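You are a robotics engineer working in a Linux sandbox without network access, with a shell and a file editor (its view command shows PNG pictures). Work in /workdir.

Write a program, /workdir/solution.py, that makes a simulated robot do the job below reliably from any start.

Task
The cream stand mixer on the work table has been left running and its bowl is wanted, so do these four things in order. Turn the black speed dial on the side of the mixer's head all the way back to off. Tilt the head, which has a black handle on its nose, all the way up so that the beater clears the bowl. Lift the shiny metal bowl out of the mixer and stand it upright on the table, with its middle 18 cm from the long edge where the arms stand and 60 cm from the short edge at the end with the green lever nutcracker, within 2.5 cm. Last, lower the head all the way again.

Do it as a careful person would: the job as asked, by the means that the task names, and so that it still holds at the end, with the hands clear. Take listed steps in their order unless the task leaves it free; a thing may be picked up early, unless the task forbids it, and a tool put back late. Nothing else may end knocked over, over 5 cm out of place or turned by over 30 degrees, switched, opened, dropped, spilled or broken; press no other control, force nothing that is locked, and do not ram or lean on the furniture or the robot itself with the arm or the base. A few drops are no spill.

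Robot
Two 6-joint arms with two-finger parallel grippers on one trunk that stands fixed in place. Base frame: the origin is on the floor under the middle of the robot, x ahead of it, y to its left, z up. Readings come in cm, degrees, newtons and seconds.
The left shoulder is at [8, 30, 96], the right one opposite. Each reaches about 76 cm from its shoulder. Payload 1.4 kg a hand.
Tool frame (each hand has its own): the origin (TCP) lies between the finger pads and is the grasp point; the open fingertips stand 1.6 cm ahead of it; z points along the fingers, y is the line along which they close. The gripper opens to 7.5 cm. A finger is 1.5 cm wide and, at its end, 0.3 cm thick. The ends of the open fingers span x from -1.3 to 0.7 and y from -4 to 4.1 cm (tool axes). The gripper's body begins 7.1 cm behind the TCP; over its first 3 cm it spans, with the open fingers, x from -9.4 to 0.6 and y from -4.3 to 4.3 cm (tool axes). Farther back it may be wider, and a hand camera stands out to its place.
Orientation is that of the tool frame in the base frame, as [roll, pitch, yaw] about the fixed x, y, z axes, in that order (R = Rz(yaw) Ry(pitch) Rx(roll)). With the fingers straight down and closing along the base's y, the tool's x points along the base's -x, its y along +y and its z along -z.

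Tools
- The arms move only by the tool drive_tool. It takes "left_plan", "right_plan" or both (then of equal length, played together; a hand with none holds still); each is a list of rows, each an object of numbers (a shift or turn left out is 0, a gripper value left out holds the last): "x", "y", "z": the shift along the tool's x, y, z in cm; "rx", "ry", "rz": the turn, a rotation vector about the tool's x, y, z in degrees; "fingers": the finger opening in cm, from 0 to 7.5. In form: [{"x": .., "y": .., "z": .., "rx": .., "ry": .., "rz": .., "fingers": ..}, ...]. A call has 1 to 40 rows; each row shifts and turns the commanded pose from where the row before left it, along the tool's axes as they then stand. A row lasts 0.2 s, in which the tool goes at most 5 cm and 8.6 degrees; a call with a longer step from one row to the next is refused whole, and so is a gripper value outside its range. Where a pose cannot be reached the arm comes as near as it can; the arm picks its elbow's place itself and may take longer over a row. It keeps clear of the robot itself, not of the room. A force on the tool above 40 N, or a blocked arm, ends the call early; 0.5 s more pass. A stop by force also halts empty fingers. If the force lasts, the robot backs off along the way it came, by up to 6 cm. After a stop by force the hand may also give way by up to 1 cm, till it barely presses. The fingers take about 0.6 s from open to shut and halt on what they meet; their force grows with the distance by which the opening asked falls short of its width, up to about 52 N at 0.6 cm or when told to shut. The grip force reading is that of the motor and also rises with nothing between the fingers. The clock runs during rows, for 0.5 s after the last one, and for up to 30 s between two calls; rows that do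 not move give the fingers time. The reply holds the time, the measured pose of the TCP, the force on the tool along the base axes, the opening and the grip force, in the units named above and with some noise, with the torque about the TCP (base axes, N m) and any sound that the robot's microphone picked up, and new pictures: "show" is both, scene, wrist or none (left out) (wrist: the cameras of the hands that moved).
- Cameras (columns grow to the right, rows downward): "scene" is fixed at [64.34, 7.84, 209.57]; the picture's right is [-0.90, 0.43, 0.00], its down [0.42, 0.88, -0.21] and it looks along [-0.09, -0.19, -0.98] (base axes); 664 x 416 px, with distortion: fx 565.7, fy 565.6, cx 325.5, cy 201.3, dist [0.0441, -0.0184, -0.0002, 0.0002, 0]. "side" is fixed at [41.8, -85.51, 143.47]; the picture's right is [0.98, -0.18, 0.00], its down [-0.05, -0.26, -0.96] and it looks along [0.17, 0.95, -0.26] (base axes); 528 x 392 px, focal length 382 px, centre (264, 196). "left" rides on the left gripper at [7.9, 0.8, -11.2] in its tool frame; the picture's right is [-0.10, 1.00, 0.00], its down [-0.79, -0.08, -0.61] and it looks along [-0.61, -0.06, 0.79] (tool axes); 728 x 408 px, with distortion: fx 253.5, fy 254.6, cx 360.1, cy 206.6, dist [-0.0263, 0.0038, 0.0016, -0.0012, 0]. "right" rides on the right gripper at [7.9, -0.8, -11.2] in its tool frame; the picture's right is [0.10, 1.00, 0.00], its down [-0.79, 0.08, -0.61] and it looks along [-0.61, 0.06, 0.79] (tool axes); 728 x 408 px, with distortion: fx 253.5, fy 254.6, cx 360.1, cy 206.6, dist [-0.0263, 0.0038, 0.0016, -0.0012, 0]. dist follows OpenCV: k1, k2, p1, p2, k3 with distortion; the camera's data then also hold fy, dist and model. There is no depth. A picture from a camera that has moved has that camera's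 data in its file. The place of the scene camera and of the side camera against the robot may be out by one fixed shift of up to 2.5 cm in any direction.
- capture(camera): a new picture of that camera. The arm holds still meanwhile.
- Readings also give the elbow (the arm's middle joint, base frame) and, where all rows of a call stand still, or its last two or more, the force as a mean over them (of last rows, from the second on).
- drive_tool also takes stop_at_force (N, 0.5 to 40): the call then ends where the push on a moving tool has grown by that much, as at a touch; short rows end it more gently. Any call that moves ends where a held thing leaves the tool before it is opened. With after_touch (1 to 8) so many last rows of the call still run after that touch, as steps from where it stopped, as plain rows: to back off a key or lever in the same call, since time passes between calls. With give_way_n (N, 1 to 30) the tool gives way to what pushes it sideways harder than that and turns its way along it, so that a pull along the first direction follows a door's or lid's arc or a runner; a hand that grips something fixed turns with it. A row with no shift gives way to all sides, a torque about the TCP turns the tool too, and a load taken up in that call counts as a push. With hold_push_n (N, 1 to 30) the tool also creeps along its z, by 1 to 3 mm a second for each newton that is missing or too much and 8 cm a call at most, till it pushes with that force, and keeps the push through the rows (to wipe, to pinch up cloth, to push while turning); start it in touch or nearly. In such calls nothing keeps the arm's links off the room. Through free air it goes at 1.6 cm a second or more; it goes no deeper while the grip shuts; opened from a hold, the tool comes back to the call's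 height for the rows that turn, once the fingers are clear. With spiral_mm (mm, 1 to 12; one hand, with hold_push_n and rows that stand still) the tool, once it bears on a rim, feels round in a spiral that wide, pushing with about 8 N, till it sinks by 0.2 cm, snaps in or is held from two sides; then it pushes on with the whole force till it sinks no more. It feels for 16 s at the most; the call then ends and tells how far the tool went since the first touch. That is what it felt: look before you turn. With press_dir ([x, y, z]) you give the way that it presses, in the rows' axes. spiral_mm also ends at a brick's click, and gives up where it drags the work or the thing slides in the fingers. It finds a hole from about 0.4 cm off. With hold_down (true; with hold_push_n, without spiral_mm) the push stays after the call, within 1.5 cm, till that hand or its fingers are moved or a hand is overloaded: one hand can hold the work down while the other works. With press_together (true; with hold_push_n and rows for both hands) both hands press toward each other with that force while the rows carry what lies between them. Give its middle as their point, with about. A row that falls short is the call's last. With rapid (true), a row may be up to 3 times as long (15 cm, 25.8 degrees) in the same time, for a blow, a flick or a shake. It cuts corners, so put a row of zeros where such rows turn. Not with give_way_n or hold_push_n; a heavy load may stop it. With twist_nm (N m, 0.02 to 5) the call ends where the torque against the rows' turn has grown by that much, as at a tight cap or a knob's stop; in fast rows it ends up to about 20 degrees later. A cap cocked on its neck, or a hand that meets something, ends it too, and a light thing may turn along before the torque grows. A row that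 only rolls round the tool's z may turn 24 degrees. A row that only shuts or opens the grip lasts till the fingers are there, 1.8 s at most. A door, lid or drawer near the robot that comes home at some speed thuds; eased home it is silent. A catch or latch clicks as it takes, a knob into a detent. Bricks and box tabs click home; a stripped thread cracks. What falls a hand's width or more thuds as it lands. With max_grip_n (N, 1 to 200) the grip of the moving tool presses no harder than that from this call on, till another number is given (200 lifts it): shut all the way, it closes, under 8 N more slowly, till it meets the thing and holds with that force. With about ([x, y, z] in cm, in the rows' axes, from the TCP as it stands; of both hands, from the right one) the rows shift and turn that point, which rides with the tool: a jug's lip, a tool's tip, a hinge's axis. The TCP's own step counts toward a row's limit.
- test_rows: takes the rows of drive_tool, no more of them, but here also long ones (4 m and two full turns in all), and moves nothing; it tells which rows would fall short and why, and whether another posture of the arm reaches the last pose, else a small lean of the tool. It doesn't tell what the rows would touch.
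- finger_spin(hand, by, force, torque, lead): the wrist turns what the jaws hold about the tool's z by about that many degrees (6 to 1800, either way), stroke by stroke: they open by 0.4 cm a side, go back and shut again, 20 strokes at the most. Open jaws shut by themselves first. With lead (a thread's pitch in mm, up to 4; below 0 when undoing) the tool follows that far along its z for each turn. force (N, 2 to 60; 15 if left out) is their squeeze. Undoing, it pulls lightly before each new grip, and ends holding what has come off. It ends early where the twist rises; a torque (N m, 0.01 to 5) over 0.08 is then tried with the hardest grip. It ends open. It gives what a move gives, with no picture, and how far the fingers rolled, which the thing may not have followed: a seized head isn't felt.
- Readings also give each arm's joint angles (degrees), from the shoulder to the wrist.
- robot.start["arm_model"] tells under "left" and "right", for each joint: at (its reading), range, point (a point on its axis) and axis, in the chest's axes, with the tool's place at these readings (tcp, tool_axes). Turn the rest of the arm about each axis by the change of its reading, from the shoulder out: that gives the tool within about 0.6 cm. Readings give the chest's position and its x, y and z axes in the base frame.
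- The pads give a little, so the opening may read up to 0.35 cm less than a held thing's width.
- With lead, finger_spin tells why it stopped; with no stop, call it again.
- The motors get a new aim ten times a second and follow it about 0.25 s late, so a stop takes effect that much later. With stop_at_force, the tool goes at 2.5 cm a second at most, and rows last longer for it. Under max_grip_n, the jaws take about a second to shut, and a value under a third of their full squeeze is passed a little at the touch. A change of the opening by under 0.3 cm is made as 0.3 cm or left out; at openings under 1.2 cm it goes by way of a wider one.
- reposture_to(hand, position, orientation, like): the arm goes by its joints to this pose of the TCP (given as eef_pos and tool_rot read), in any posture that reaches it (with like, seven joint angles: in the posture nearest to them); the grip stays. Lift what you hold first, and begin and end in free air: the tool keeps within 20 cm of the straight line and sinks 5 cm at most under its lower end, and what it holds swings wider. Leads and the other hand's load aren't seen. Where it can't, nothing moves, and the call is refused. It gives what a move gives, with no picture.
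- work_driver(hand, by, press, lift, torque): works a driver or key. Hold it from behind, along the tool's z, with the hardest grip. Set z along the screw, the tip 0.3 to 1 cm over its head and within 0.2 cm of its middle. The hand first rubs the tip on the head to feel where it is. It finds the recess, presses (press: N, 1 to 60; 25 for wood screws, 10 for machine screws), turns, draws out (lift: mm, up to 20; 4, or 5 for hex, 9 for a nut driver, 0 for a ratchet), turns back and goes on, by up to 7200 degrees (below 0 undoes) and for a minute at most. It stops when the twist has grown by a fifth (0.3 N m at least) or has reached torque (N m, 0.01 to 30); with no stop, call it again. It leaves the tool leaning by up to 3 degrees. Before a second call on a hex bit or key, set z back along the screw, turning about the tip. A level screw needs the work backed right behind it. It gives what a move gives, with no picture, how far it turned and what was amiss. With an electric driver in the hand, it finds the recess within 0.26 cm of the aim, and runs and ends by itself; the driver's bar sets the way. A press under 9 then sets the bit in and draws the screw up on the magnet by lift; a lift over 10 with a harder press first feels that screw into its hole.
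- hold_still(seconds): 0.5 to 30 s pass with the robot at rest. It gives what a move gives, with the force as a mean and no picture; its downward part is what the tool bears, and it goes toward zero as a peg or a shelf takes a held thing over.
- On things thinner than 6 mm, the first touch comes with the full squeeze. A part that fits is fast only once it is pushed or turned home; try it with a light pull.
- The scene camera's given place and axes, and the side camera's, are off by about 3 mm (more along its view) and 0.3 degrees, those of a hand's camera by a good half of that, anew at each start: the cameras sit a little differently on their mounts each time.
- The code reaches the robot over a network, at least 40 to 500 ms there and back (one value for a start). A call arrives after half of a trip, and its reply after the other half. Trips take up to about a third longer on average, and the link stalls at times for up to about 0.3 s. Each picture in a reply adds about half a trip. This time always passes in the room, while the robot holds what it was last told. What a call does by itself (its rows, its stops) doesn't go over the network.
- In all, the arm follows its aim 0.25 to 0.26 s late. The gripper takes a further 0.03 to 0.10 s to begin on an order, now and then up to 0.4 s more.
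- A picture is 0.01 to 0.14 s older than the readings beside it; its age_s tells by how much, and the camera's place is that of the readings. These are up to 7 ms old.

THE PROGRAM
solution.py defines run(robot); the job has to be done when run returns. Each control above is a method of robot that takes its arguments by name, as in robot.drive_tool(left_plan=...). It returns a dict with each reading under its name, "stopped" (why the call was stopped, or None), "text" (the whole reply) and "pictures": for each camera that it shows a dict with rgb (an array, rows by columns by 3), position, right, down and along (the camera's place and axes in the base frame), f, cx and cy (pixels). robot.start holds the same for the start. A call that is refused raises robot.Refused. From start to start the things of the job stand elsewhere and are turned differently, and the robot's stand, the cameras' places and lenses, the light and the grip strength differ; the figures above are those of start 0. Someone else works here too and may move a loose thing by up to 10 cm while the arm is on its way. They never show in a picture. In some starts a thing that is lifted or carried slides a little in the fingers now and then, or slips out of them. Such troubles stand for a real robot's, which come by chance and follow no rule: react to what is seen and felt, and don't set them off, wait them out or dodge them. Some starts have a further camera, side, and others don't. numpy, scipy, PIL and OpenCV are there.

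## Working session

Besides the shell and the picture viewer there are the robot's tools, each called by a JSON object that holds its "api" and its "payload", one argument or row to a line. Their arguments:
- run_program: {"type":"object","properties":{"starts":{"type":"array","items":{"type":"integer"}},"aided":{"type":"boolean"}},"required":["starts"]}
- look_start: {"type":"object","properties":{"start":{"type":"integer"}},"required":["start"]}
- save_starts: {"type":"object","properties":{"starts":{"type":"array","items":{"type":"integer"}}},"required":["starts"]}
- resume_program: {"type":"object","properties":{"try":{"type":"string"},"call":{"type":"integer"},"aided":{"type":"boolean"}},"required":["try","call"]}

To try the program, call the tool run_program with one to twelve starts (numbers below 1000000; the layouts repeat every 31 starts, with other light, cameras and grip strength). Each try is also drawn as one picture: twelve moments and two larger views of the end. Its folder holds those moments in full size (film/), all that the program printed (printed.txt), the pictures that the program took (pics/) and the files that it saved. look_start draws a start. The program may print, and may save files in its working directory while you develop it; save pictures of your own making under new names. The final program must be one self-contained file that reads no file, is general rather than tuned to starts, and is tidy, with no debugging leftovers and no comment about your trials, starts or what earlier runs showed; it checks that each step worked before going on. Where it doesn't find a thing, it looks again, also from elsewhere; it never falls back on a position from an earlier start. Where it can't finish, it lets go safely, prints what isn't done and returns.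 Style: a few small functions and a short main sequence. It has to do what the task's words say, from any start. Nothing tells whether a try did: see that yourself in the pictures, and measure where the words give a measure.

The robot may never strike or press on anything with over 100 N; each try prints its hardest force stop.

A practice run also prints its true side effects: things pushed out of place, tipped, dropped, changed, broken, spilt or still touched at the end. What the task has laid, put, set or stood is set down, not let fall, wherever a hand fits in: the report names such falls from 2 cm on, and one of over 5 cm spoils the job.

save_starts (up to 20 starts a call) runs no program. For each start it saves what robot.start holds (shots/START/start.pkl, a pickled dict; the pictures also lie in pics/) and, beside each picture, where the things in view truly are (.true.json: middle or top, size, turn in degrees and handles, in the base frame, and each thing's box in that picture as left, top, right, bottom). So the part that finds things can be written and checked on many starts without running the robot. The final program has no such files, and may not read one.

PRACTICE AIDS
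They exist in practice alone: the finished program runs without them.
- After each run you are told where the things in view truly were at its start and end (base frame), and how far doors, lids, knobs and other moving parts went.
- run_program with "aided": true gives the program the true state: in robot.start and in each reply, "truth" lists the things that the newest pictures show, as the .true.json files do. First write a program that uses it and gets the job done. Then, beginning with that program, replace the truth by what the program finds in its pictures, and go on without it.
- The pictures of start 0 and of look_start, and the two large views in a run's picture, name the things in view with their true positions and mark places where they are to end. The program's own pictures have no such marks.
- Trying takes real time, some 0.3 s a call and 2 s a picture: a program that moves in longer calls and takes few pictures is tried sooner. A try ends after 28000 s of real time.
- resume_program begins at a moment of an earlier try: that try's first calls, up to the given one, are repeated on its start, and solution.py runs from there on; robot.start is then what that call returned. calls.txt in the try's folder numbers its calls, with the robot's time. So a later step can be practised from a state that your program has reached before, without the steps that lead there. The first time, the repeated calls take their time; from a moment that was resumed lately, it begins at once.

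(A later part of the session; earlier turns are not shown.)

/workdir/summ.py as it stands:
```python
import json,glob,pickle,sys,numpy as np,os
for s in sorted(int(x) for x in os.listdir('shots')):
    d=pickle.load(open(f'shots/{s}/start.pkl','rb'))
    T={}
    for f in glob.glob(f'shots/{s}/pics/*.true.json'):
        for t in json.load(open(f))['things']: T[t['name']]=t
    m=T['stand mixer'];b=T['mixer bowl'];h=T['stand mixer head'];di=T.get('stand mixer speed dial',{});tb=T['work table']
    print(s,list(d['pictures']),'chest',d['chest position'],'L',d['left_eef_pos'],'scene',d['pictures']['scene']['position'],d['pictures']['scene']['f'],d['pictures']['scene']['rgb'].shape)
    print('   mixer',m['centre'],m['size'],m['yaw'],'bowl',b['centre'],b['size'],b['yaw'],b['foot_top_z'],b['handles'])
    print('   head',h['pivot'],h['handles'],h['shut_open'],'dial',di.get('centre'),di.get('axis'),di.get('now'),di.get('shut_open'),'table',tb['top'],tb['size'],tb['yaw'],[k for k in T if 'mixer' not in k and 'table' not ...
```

```bash
cd /workdir; sed -i "s/tb=T\['work table'\]/tb=T.get('work table',dict(top=0,size=0,yaw=0))/" summ.py; python3 summ.py
```

```text
0 ['scene', 'right', 'left', 'side'] chest [-0.01, -0.01, 96.0] L [39.74, 29.75, 88.5] scene [ 64.34   7.84 209.57] 565.7 (416, 664, 3)
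   mixer [69.0, -17.6, 91.2] [25.4, 35.0, 22.4] -135.0 bowl [62.8, -13.9, 91.6] [23.7, 20.0, 15.0] -135.0 [84.0, 99.1] [[54.9, -21.8, 94.0]]
   head [78.5, -27.1, 103.2] [[57.3, -5.9, 108.8]] [0.0, 50.0] dial [69.9, -28.8, 108.8] [0.71, 0.71, 0.0] 60.0 [0.0, 120.0] table [90.0, -45.0, 80.0] [226.0, 82.0] -90.0 ['daisy head']
1 ['scene', 'right', 'left', 'side'] chest [0.0, 0.0, 95.99] L [39.96, 29.74, 89.18] scene [ 62.97 -27.   205.69] 565.7 (416, 664, 3)
   mixer [69.0, -9.2, 91.2] [25.4, 35.0, 22.4] -135.0 bowl [62.8, -5.5, 91.6] [23.7, 20.0, 15.0] -135.0 [84.0, 99.1] [[54.9, -13.4, 94.0]]
   head [78.5, -18.7, 103.2] [[57.3, 2.5, 108.8]] [0.0, 50.0] dial [69.9, -20.4, 108.8] [0.71, 0.71, 0.0] 60.0 [0.0, 120.0] table 0 0 0 ['daisy head']
2 ['scene', 'right', 'left', 'side'] chest [-0.02, -0.01, 96.01] L [39.74, 29.72, 88.54] scene [ 64.12 -30.91 205.  ] 554.5 (416, 664, 3)
   mixer [69.0, -19.4, 91.2] [25.4, 35.0, 22.4] -135.0 bowl [62.8, -15.7, 91.6] [23.7, 20.0, 15.0] -135.0 [84.0, 99.1] [[54.9, -23.6, 94.0]]
   head [78.5, -28.9, 103.2] [[57.3, -7.7, 108.8]] [0.0, 50.0] dial [69.9, -30.6, 108.8] [0.71, 0.71, 0.0] 60.0 [0.0, 120.0] table [90.0, -35.0, 80.0] [226.0, 82.0] -90.0 ['daisy head']
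3 ['scene', 'right', 'left', 'side'] chest [0.01, 0.0, 96.01] L [39.8, 29.93, 88.53] scene [ 26.58   6.45 205.41] 476.0 (416, 664, 3)
   mixer [69.0, -18.6, 91.2] [25.4, 35.0, 22.4] -135.0 bowl [62.8, -14.9, 91.6] [23.7, 20.0, 15.0] -135.0 [84.0, 99.1] [[54.9, -22.8, 94.0]]
   head [78.5, -28.1, 103.2] [[57.3, -6.9, 108.8]] [0.0, 50.0] dial [69.9, -29.8, 108.8] [0.71, 0.71, 0.0] 60.0 [0.0, 120.0] table 0 0 0 ['daisy head']
4 ['scene', 'right', 'left', 'side'] chest [-0.0, 0.01, 96.0] L [39.73, 29.7, 88.49] scene [ 35.01  15.46 206.7 ] 447.3 (416, 664, 3)
   mixer [69.0, -18.9, 91.2] [25.4, 35.0, 22.4] -135.0 bowl [62.8, -15.2, 91.6] [23.7, 20.0, 15.0] -135.0 [84.0, 99.1] [[54.9, -23.1, 94.0]]
   head [78.5, -28.4, 103.2] [[57.3, -7.2, 108.8]] [0.0, 50.0] dial [69.9, -30.1, 108.8] [0.71, 0.71, 0.0] 60.0 [0.0, 120.0] table 0 0 0 ['daisy head']
5 ['scene', 'right', 'left', 'side'] chest [0.02, -0.0, 95.98] L [39.92, 29.89, 88.54] scene [ 34.53  -4.39 207.87] 565.7 (416, 664, 3)
   mixer [69.0, 2.7, 91.2] [25.4, 35.0, 22.4] -135.0 bowl [62.8, 6.4, 91.6] [23.7, 20.0, 15.0] -135.0 [84.0, 99.1] [[54.9, -1.5, 94.0]]
   head [78.5, -6.8, 103.2] [[57.3, 14.4, 108.8]] [0.0, 50.0] dial [69.9, -8.5, 108.8] [0.71, 0.71, 0.0] 60.0 [0.0, 120.0] table [90.0, -25.0, 80.0] [226.0, 82.0] -90.0 ['daisy head']
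6 ['scene', 'right', 'left', 'side'] chest [-0.01, -0.0, 95.99] L [39.63, 29.76, 88.44] scene [ 50.44   1.21 211.84] 457.4 (416, 664, 3)
   mixer [69.0, -23.2, 91.2] [25.4, 35.0, 22.4] -135.0 bowl [62.8, -19.5, 91.6] [23.7, 20.0, 15.0] -135.0 [84.0, 99.1] [[54.9, -27.4, 94.0]]
   head [78.5, -32.7, 103.2] [[57.3, -11.5, 108.8]] [0.0, 50.0] dial [69.9, -34.4, 108.8] [0.71, 0.71, 0.0] 60.0 [0.0, 120.0] table [90.0, -40.0, 80.0] [226.0, 82.0] -90.0 ['daisy head']
7 ['scene', 'right', 'left', 'side'] chest [0.02, 0.0, 96.01] L [39.91, 29.72, 88.51] scene [ 38.97 -13.85 207.74] 565.7 (416, 664, 3)
   mixer [69.0, -7.9, 91.2] [25.4, 35.0, 22.4] -135.0 bowl [62.8, -4.2, 91.6] [23.7, 20.0, 15.0] -135.0 [84.0, 99.1] [[54.9, -12.1, 94.0]]
   head [78.5, -17.4, 103.2] [[57.3, 3.8, 108.8]] [0.0, 50.0] dial [69.9, -19.1, 108.8] [0.71, 0.71, 0.0] 60.0 [0.0, 120.0] table [90.0, -35.0, 80.0] [226.0, 82.0] -90.0 ['daisy head']
8 ['scene', 'right', 'left', 'side'] chest [0.01, -0.02, 96.0] L [39.77, 29.75, 88.47] scene [ 60.58 -13.24 213.24] 565.7 (416, 664, 3)
   mixer [74.0, -23.4, 91.2] [25.4, 35.0, 22.4] -135.0 bowl [67.8, -19.7, 91.6] [23.7, 20.0, 15.0] -135.0 [84.0, 99.1] [[59.9, -27.6, 94.0]]
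   head [83.5, -32.9, 103.2] [[62.3, -11.7, 108.8]] [0.0, 50.0] dial [74.9, -34.6, 108.8] [0.71, 0.71, 0.0] 60.0 [0.0, 120.0] table [95.0, -35.0, 80.0] [226.0, 82.0] -90.0 []
9 ['scene', 'right', 'left', 'side'] chest [-0.01, -0.0, 96.01] L [39.56, 29.72, 88.51] scene [ 34.17  11.17 207.03] 538.8 (416, 664, 3)
   mixer [69.0, -9.4, 91.2] [25.4, 35.0, 22.4] -135.0 bowl [62.8, -5.7, 91.6] [23.7, 20.0, 15.0] -135.0 [84.0, 99.1] [[54.9, -13.6, 94.0]]
   head [78.5, -18.9, 103.2] [[57.3, 2.3, 108.8]] [0.0, 50.0] dial [69.9, -20.6, 108.8] [0.71, 0.71, 0.0] 60.0 [0.0, 120.0] table [90.0, -35.0, 80.0] [226.0, 82.0] -90.0 ['daisy head']
10 ['scene', 'right', 'left', 'side'] chest [-0.01, 0.01, 95.99] L [39.76, 29.73, 88.48] scene [ 57.79 -17.71 210.59] 448.8 (416, 664, 3)
   mixer [69.0, -22.9, 91.2] [25.4, 35.0, 22.4] -135.0 bowl [62.8, -19.2, 91.6] [23.7, 20.0, 15.0] -135.0 [84.0, 99.1] [[54.9, -27.1, 94.0]]
   head [78.5, -32.4, 103.2] [[57.3, -11.2, 108.8]] [0.0, 50.0] dial [69.9, -34.1, 108.8] [0.71, 0.71, 0.0] 60.0 [0.0, 120.0] table 0 0 0 ['daisy head']
11 ['scene', 'right', 'left', 'side'] chest [0.02, -0.0, 96.0] L [39.72, 29.91, 88.5] scene [6.8790e+01 1.0000e-01 2.0932e+02] 565.7 (416, 664, 3)
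   mixer [69.0, -9.3, 91.2] [25.4, 35.0, 22.4] -135.0 bowl [62.8, -5.6, 91.6] [23.7, 20.0, 15.0] -135.0 [84.0, 99.1] [[54.9, -13.5, 94.0]]
   head [78.5, -18.8, 103.2] [[57.3, 2.4, 108.8]] [0.0, 50.0] dial [69.9, -20.5, 108.8] [0.71, 0.71, 0.0] 60.0 [0.0, 120.0] table [90.0, -35.0, 80.0] [226.0, 82.0] -90.0 ['daisy head']
12 ['scene', 'right', 'left', 'side'] chest [-0.02, -0.02, 95.99] L [39.67, 29.69, 88.49] scene [ 44.14 -21.88 209.55] 565.7 (416, 664, 3)
   mixer [69.0, -23.9, 91.2] [25.4, 35.0, 22.4] -135.0 bowl [62.8, -20.2, 91.6] [23.7, 20.0, 15.0] -135.0 [84.0, 99.1] [[54.9, -28.1, 94.0]]
   head [78.5, -33.4, 103.2] [[57.3, -12.2, 108.8]] [0.0, 50.0] dial [69.9, -35.1, 108.8] [0.71, 0.71, 0.0] 60.0 [0.0, 120.0] table [90.0, -35.0, 80.0] [226.0, 82.0] -90.0 ['daisy head']
13 ['scene', 'right', 'left', 'side'] chest [0.01, -0.01, 96.01] L [39.61, 29.69, 88.55] scene [ 43.25  14.6  208.59] 432.8 (416, 664, 3)
   mixer [69.0, -19.9, 91.2] [25.4, 35.0, 22.4] -135.0 bowl [62.8, -16.2, 91.6] [23.7, 20.0, 15.0] -135.0 [84.0, 99.1] [[54.9, -24.1, 94.0]]
   head [78.5, -29.4, 103.2] [[57.3, -8.2, 108.8]] [0.0, 50.0] dial [69.9, -31.1, 108.8] [0.71, 0.71, 0.0] 60.0 [0.0, 120.0] table 0 0 0 ['daisy head']
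14 ['scene', 'right', 'left', 'side'] chest [-0.02, 0.01, 95.98] L [39.83, 29.73, 88.53] scene [ 52.43  10.05 209.69] 565.7 (416, 664, 3)
   mixer [69.0, -11.3, 91.2] [25.4, 35.0, 22.4] -135.0 bowl [62.8, -7.6, 91.6] [23.7, 20.0, 15.0] -135.0 [84.0, 99.1] [[54.9, -15.5, 94.0]]
   head [78.5, -20.8, 103.2] [[57.3, 0.4, 108.8]] [0.0, 50.0] dial [69.9, -22.5, 108.8] [0.71, 0.71, 0.0] 60.0 [0.0, 120.0] table [90.0, -35.0, 80.0] [226.0, 82.0] -90.0 ['daisy head']
15 ['scene', 'right', 'left', 'side'] chest [0.01, 0.01, 96.0] L [39.61, 29.73, 88.9] scene [ 42.67  29.31 204.32] 495.8 (416, 664, 3)
   mixer [69.0, -11.8, 91.2] [25.4, 35.0, 22.4] -135.0 bowl [62.8, -8.1, 91.6] [23.7, 20.0, 15.0] -135.0 [84.0, 99.1] [[54.9, -16.0, 94.0]]
   head [78.5, -21.3, 103.2] [[57.3, -0.1, 108.8]] [0.0, 50.0] dial [69.9, -23.0, 108.8] [0.71, 0.71, 0.0] 60.0 [0.0, 120.0] table [90.0, -35.0, 80.0] [226.0, 82.0] -90.0 ['daisy head']
16 ['scene', 'right', 'left', 'side'] chest [-0.01, 0.01, 96.0] L [39.6, 30.01, 88.54] scene [ 40.29   9.33 208.65] 556.3 (416, 664, 3)
   mixer [69.0, -8.0, 91.2] [25.4, 35.0, 22.4] -135.0 bowl [62.8, -4.3, 91.6] [23.7, 20.0, 15.0] -135.0 [84.0, 99.1] [[54.9, -12.2, 94.0]]
   head [78.5, -17.5, 103.2] [[57.3, 3.7, 108.8]] [0.0, 50.0] dial [69.9, -19.2, 108.8] [0.71, 0.71, 0.0] 60.0 [0.0, 120.0] table [90.0, -35.0, 80.0] [226.0, 82.0] -90.0 ['daisy head']
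17 ['scene', 'right', 'left', 'side'] chest [0.01, -0.01, 95.99] L [39.64, 29.75, 88.94] scene [ 51.8  -10.08 209.68] 565.7 (416, 664, 3)
   mixer [69.0, -13.6, 91.2] [25.4, 35.0, 22.4] -135.0 bowl [62.8, -9.9, 91.6] [23.7, 20.0, 15.0] -135.0 [84.0, 99.1] [[54.9, -17.8, 94.0]]
   head [78.5, -23.1, 103.2] [[57.3, -1.9, 108.8]] [0.0, 50.0] dial [69.9, -24.8, 108.8] [0.71, 0.71, 0.0] 60.0 [0.0, 120.0] table [90.0, -30.0, 80.0] [226.0, 82.0] -90.0 ['daisy head']
18 ['scene', 'right', 'left', 'side'] chest [-0.0, -0.0, 96.01] L [39.78, 29.76, 88.5] scene [ 49.47  13.75 210.44] 470.1 (416, 664, 3)
   mixer [72.5, -20.0, 91.2] [25.4, 35.0, 22.4] -135.0 bowl [66.3, -16.3, 91.6] [23.7, 20.0, 15.0] -135.0 [84.0, 99.1] [[58.4, -24.2, 94.0]]
   head [82.0, -29.5, 103.2] [[60.8, -8.3, 108.8]] [0.0, 50.0] dial [73.4, -31.2, 108.8] [0.71, 0.71, 0.0] 60.0 [0.0, 120.0] table [90.0, -40.0, 80.0] [226.0, 82.0] -90.0 []
19 ['scene', 'right', 'left', 'side'] chest [-0.01, 0.0, 96.0] L [39.62, 30.02, 88.48] scene [ 42.08 -32.25 205.89] 565.7 (416, 664, 3)
   mixer [69.0, -22.7, 91.2] [25.4, 35.0, 22.4] -135.0 bowl [62.8, -19.0, 91.6] [23.7, 20.0, 15.0] -135.0 [84.0, 99.1] [[54.9, -26.9, 94.0]]
   head [78.5, -32.2, 103.2] [[57.3, -11.0, 108.8]] [0.0, 50.0] dial [69.9, -33.9, 108.8] [0.71, 0.71, 0.0] 60.0 [0.0, 120.0] table [90.0, -35.0, 80.0] [226.0, 82.0] -90.0 ['daisy head']
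20 ['scene', 'right', 'left', 'side'] chest [0.0, 0.01, 95.99] L [39.65, 29.7, 88.47] scene [ 29.59  -6.42 206.26] 565.7 (416, 664, 3)
   mixer [69.0, -14.5, 91.2] [25.4, 35.0, 22.4] -135.0 bowl [62.8, -10.8, 91.6] [23.7, 20.0, 15.0] -135.0 [84.0, 99.1] [[54.9, -18.7, 94.0]]
   head [78.5, -24.0, 103.2] [[57.3, -2.8, 108.8]] [0.0, 50.0] dial [69.9, -25.7, 108.8] [0.71, 0.71, 0.0] 60.0 [0.0, 120.0] table [90.0, -40.0, 80.0] [226.0, 82.0] -90.0 ['daisy head']
21 ['scene', 'right', 'left', 'side'] chest [0.01, 0.02, 96.0] L [39.74, 29.74, 88.53] scene [ 56.05 -27.62 210.28] 494.3 (416, 664, 3)
   mixer [69.0, -26.7, 91.2] [25.4, 35.0, 22.4] -135.0 bowl [62.8, -23.0, 91.6] [23.7, 20.0, 15.0] -135.0 [84.0, 99.1] [[54.9, -30.9, 94.0]]
   head [78.5, -36.2, 103.2] [[57.3, -15.0, 108.8]] [0.0, 50.0] dial [69.9, -37.9, 108.8] [0.71, 0.71, 0.0] 60.0 [0.0, 120.0] table [90.0, -40.0, 80.0] [226.0, 82.0] -90.0 ['daisy head']
22 ['scene', 'right', 'left', 'side'] chest [0.0, 0.0, 96.01] L [39.86, 29.95, 88.52] scene [ 31.06 -19.53 204.76] 565.7 (416, 664, 3)
   mixer [69.0, -16.4, 91.2] [25.4, 35.0, 22.4] -135.0 bowl [62.8, -12.7, 91.6] [23.7, 20.0, 15.0] -135.0 [84.0, 99.1] [[54.9, -20.6, 94.0]]
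   head [78.5, -25.9, 103.2] [[57.3, -4.7, 108.8]] [0.0, 50.0] dial [69.9, -27.6, 108.8] [0.71, 0.71, 0.0] 60.0 [0.0, 120.0] table 0 0 0 ['daisy head']
23 ['scene', 'right', 'left', 'side'] chest [0.0, 0.0, 96.0] L [39.35, 29.73, 89.29] scene [ 38.16  25.31 204.86] 532.9 (416, 664, 3)
   mixer [69.0, -15.4, 91.2] [25.4, 35.0, 22.4] -135.0 bowl [62.8, -11.7, 91.6] [23.7, 20.0, 15.0] -135.0 [84.0, 99.1] [[54.9, -19.6, 94.0]]
   head [78.5, -24.9, 103.2] [[57.3, -3.7, 108.8]] [0.0, 50.0] dial [69.9, -26.6, 108.8] [0.71, 0.71, 0.0] 60.0 [0.0, 120.0] table [90.0, -30.0, 80.0] [226.0, 82.0] -90.0 ['daisy head']
24 ['scene', 'right', 'left', 'side'] chest [-0.0, -0.01, 95.98] L [39.75, 30.21, 88.52] scene [ 2.0350e+01 -2.0000e-01  2.0335e+02] 532.1 (416, 664, 3)
   mixer [69.0, -18.1, 91.2] [25.4, 35.0, 22.4] -135.0 bowl [62.8, -14.4, 91.6] [23.7, 20.0, 15.0] -135.0 [84.0, 99.1] [[54.9, -22.3, 94.0]]
   head [78.5, -27.6, 103.2] [[57.3, -6.4, 108.8]] [0.0, 50.0] dial [69.9, -29.3, 108.8] [0.71, 0.71, 0.0] 60.0 [0.0, 120.0] table [90.0, -35.0, 80.0] [226.0, 82.0] -90.0 ['daisy head']
25 ['scene', 'right', 'left', 'side'] chest [0.01, -0.0, 96.01] L [39.68, 29.95, 88.52] scene [ 36.22   8.41 207.9 ] 565.7 (416, 664, 3)
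   mixer [69.0, -6.9, 91.2] [25.4, 35.0, 22.4] -135.0 bowl [62.8, -3.2, 91.6] [23.7, 20.0, 15.0] -135.0 [84.0, 99.1] [[54.9, -11.1, 94.0]]
   head [78.5, -16.4, 103.2] [[57.3, 4.8, 108.8]] [0.0, 50.0] dial [69.9, -18.1, 108.8] [0.71, 0.71, 0.0] 60.0 [0.0, 120.0] table [90.0, -35.0, 80.0] [226.0, 82.0] -90.0 ['daisy head']
26 ['scene', 'right', 'left', 'side'] chest [-0.0, 0.0, 96.0] L [39.8, 29.77, 88.5] scene [ 3.0320e+01 -1.0000e-01  2.0677e+02] 565.7 (416, 664, 3)
   mixer [69.0, -16.2, 91.2] [25.4, 35.0, 22.4] -135.0 bowl [62.8, -12.5, 91.6] [23.7, 20.0, 15.0] -135.0 [84.0, 99.1] [[54.9, -20.4, 94.0]]
   head [78.5, -25.7, 103.2] [[57.3, -4.5, 108.8]] [0.0, 50.0] dial [69.9, -27.4, 108.8] [0.71, 0.71, 0.0] 60.0 [0.0, 120.0] table [90.0, -40.0, 80.0] [226.0, 82.0] -90.0 ['daisy head']
27 ['scene', 'right', 'left', 'side'] chest [-0.01, -0.01, 95.99] L [39.5, 29.71, 89.04] scene [ 30.25  10.32 206.63] 459.2 (416, 664, 3)
   mixer [69.0, -21.4, 91.2] [25.4, 35.0, 22.4] -135.0 bowl [62.8, -17.7, 91.6] [23.7, 20.0, 15.0] -135.0 [84.0, 99.1] [[54.9, -25.6, 94.0]]
   head [78.5, -30.9, 103.2] [[57.3, -9.7, 108.8]] [0.0, 50.0] dial [69.9, -32.6, 108.8] [0.71, 0.71, 0.0] 60.0 [0.0, 120.0] table 0 0 0 ['daisy head']
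28 ['scene', 'right', 'left', 'side'] chest [-0.01, 0.01, 95.99] L [39.78, 29.78, 88.51] scene [ 45.07  17.63 207.97] 527.5 (416, 664, 3)
   mixer [69.0, -8.4, 91.2] [25.4, 35.0, 22.4] -135.0 bowl [62.8, -4.7, 91.6] [23.7, 20.0, 15.0] -135.0 [84.0, 99.1] [[54.9, -12.6, 94.0]]
   head [78.5, -17.9, 103.2] [[57.3, 3.3, 108.8]] [0.0, 50.0] dial [69.9, -19.6, 108.8] [0.71, 0.71, 0.0] 60.0 [0.0, 120.0] table [90.0, -35.0, 80.0] [226.0, 82.0] -90.0 ['daisy head']
29 ['scene', 'right', 'left', 'side'] chest [0.0, -0.01, 96.0] L [39.83, 29.75, 88.53] scene [ 30.81  -0.29 206.89] 565.7 (416, 664, 3)
   mixer [69.0, -6.8, 91.2] [25.4, 35.0, 22.4] -135.0 bowl [62.8, -3.1, 91.6] [23.7, 20.0, 15.0] -135.0 [84.0, 99.1] [[54.9, -11.0, 94.0]]
   head [78.5, -16.3, 103.2] [[57.3, 4.9, 108.8]] [0.0, 50.0] dial [69.9, -18.0, 108.8] [0.71, 0.71, 0.0] 60.0 [0.0, 120.0] table [90.0, -35.0, 80.0] [226.0, 82.0] -90.0 ['daisy head']
30 ['scene', 'right', 'left', 'side'] chest [-0.0, -0.03, 96.0] L [39.7, 29.74, 88.49] scene [ 62.09 -20.76 207.48] 565.7 (416, 664, 3)
   mixer [69.0, -6.8, 91.2] [25.4, 35.0, 22.4] -135.0 bowl [62.8, -3.1, 91.6] [23.7, 20.0, 15.0] -135.0 [84.0, 99.1] [[54.9, -11.0, 94.0]]
   head [78.5, -16.3, 103.2] [[57.3, 4.9, 108.8]] [0.0, 50.0] dial [69.9, -18.0, 108.8] [0.71, 0.71, 0.0] 60.0 [0.0, 120.0] table 0 0 0 ['daisy head']
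31 ['scene', 'right', 'left', 'side'] chest [-0.01, -0.0, 96.02] L [39.74, 29.75, 88.5] scene [ 81.49 -10.6  205.86] 565.7 (416, 664, 3)
   mixer [69.0, -17.6, 91.2] [25.4, 35.0, 22.4] -135.0 bowl [62.8, -13.9, 91.6] [23.7, 20.0, 15.0] -135.0 [84.0, 99.1] [[54.9, -21.8, 94.0]]
   head [78.5, -27.1, 103.2] [[57.3, -5.9, 108.8]] [0.0, 50.0] dial [69.9, -28.8, 108.8] [0.71, 0.71, 0.0] 60.0 [0.0, 120.0] table [90.0, -45.0, 80.0] [226.0, 82.0] -90.0 ['daisy head']
32 ['scene', 'right', 'left', 'side'] chest [0.02, 0.02, 96.0] L [39.96, 29.73, 89.19] scene [ 61.78 -16.27 208.47] 565.7 (416, 664, 3)
   mixer [69.0, -9.2, 91.2] [25.4, 35.0, 22.4] -135.0 bowl [62.8, -5.5, 91.6] [23.7, 20.0, 15.0] -135.0 [84.0, 99.1] [[54.9, -13.4, 94.0]]
   head [78.5, -18.7, 103.2] [[57.3, 2.5, 108.8]] [0.0, 50.0] dial [69.9, -20.4, 108.8] [0.71, 0.71, 0.0] 60.0 [0.0, 120.0] table [90.0, -35.0, 80.0] [226.0, 82.0] -90.0 ['daisy head']
33 ['scene', 'right', 'left', 'side'] chest [0.03, 0.02, 96.0] L [39.73, 29.73, 88.54] scene [ 50.22  16.37 208.85] 472.7 (416, 664, 3)
   mixer [69.0, -19.4, 91.2] [25.4, 35.0, 22.4] -135.0 bowl [62.8, -15.7, 91.6] [23.7, 20.0, 15.0] -135.0 [84.0, 99.1] [[54.9, -23.6, 94.0]]
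   head [78.5, -28.9, 103.2] [[57.3, -7.7, 108.8]] [0.0, 50.0] dial [69.9, -30.6, 108.8] [0.71, 0.71, 0.0] 60.0 [0.0, 120.0] table [90.0, -35.0, 80.0] [226.0, 82.0] -90.0 ['daisy head']
34 ['scene', 'right', 'left', 'side'] chest [-0.0, -0.01, 95.99] L [39.8, 29.93, 88.51] scene [ 23.03 -11.76 203.58] 565.3 (416, 664, 3)
   mixer [69.0, -18.6, 91.2] [25.4, 35.0, 22.4] -135.0 bowl [62.8, -14.9, 91.6] [23.7, 20.0, 15.0] -135.0 [84.0, 99.1] [[54.9, -22.8, 94.0]]
   head [78.5, -28.1, 103.2] [[57.3, -6.9, 108.8]] [0.0, 50.0] dial [69.9, -29.8, 108.8] [0.71, 0.71, 0.0] 60.0 [0.0, 120.0] table 0 0 0 ['daisy head']
35 ['scene', 'right', 'left', 'side'] chest [-0.0, 0.01, 96.0] L [39.73, 29.72, 88.49] scene [ 27.44   5.71 205.81] 482.0 (416, 664, 3)
   mixer [69.0, -18.9, 91.2] [25.4, 35.0, 22.4] -135.0 bowl [62.8, -15.2, 91.6] [23.7, 20.0, 15.0] -135.0 [84.0, 99.1] [[54.9, -23.1, 94.0]]
   head [78.5, -28.4, 103.2] [[57.3, -7.2, 108.8]] [0.0, 50.0] dial [69.9, -30.1, 108.8] [0.71, 0.71, 0.0] 60.0 [0.0, 120.0] table [90.0, -35.0, 80.0] [226.0, 82.0] -90.0 ['daisy head']
36 ['scene', 'right', 'left', 'side'] chest [0.01, -0.01, 96.01] L [39.9, 29.87, 88.54] scene [ 31.76   1.95 207.26] 565.7 (416, 664, 3)
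   mixer [69.0, 2.7, 91.2] [25.4, 35.0, 22.4] -135.0 bowl [62.8, 6.4, 91.6] [23.7, 20.0, 15.0] -135.0 [84.0, 99.1] [[54.9, -1.5, 94.0]]
   head [78.5, -6.8, 103.2] [[57.3, 14.4, 108.8]] [0.0, 50.0] dial [69.9, -8.5, 108.8] [0.71, 0.71, 0.0] 60.0 [0.0, 120.0] table [90.0, -25.0, 80.0] [226.0, 82.0] -90.0 ['daisy head']
37 ['scene', 'right', 'left', 'side'] chest [-0.01, -0.01, 95.99] L [39.64, 29.76, 88.45] scene [ 28.59 -24.01 205.28] 565.7 (416, 664, 3)
   mixer [69.0, -23.2, 91.2] [25.4, 35.0, 22.4] -135.0 bowl [62.8, -19.5, 91.6] [23.7, 20.0, 15.0] -135.0 [84.0, 99.1] [[54.9, -27.4, 94.0]]
   head [78.5, -32.7, 103.2] [[57.3, -11.5, 108.8]] [0.0, 50.0] dial [69.9, -34.4, 108.8] [0.71, 0.71, 0.0] 60.0 [0.0, 120.0] table [90.0, -40.0, 80.0] [226.0, 82.0] -90.0 ['daisy head']
38 ['scene', 'right', 'left', 'side'] chest [0.01, 0.0, 95.99] L [39.92, 29.72, 88.51] scene [ 47.82   0.95 210.  ] 565.7 (416, 664, 3)
   mixer [69.0, -7.9, 91.2] [25.4, 35.0, 22.4] -135.0 bowl [62.8, -4.2, 91.6] [23.7, 20.0, 15.0] -135.0 [84.0, 99.1] [[54.9, -12.1, 94.0]]
   head [78.5, -17.4, 103.2] [[57.3, 3.8, 108.8]] [0.0, 50.0] dial [69.9, -19.1, 108.8] [0.71, 0.71, 0.0] 60.0 [0.0, 120.0] table [90.0, -35.0, 80.0] [226.0, 82.0] -90.0 ['daisy head']
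39 ['scene', 'right', 'left', 'side'] chest [0.01, 0.0, 95.98] L [39.78, 29.75, 88.49] scene [ 76.03 -17.44 211.36] 563.9 (416, 664, 3)
   mixer [74.0, -23.4, 91.2] [25.4, 35.0, 22.4] -135.0 bowl [67.8, -19.7, 91.6] [23.7, 20.0, 15.0] -135.0 [84.0, 99.1] [[59.9, -27.6, 94.0]]
   head [83.5, -32.9, 103.2] [[62.3, -11.7, 108.8]] [0.0, 50.0] dial [74.9, -34.6, 108.8] [0.71, 0.71, 0.0] 60.0 [0.0, 120.0] table [95.0, -35.0, 80.0] [226.0, 82.0] -90.0 []
```

```bash
cd /workdir; mkdir -p tmp; cat > mont.py <<'E'
import sys
from PIL import Image, ImageDraw
def mont(files,out,cols=3,scale=1.0):
    ims=[Image.open(f).convert('RGB') for f in files]
    w=int(max(i.width for i in ims)*scale);h=int(max(i.height for i in ims)*scale)
    M=Image.new('RGB',(w*cols,h*((len(ims)+cols-1)//cols)))
    for k,(i,f) in enumerate(zip(ims,files)):
        i=i.resize((int(i.width*scale),int(i.height*scale)),Image.LANCZOS)
        d=ImageDraw.Draw(i);d.rectangle([0,0,6*len(f[-45:]),11],fill=(0,0,0));d.text((1,0),f[-45:],fill=(255,255,0))
        M.paste(i,((k%cols)*w,(k//cols)*h))
    M.save(out)
if __name__=='__main__':
    mont(sys.argv[4:],sys.argv[1],int(sys.argv[2]),float(sys.argv[3]))
E
python3 mont.py tmp/m.png 3 1 shots/{1,2,3,4,5,6,7,8,9,10,11,12}/pics/000_scene.png; python3 mont.py tmp/m2.png 3 1 shots/{1,2,3,4,5,6,7,8,9}/pics/000_side.png
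```

```text
(no output)
```

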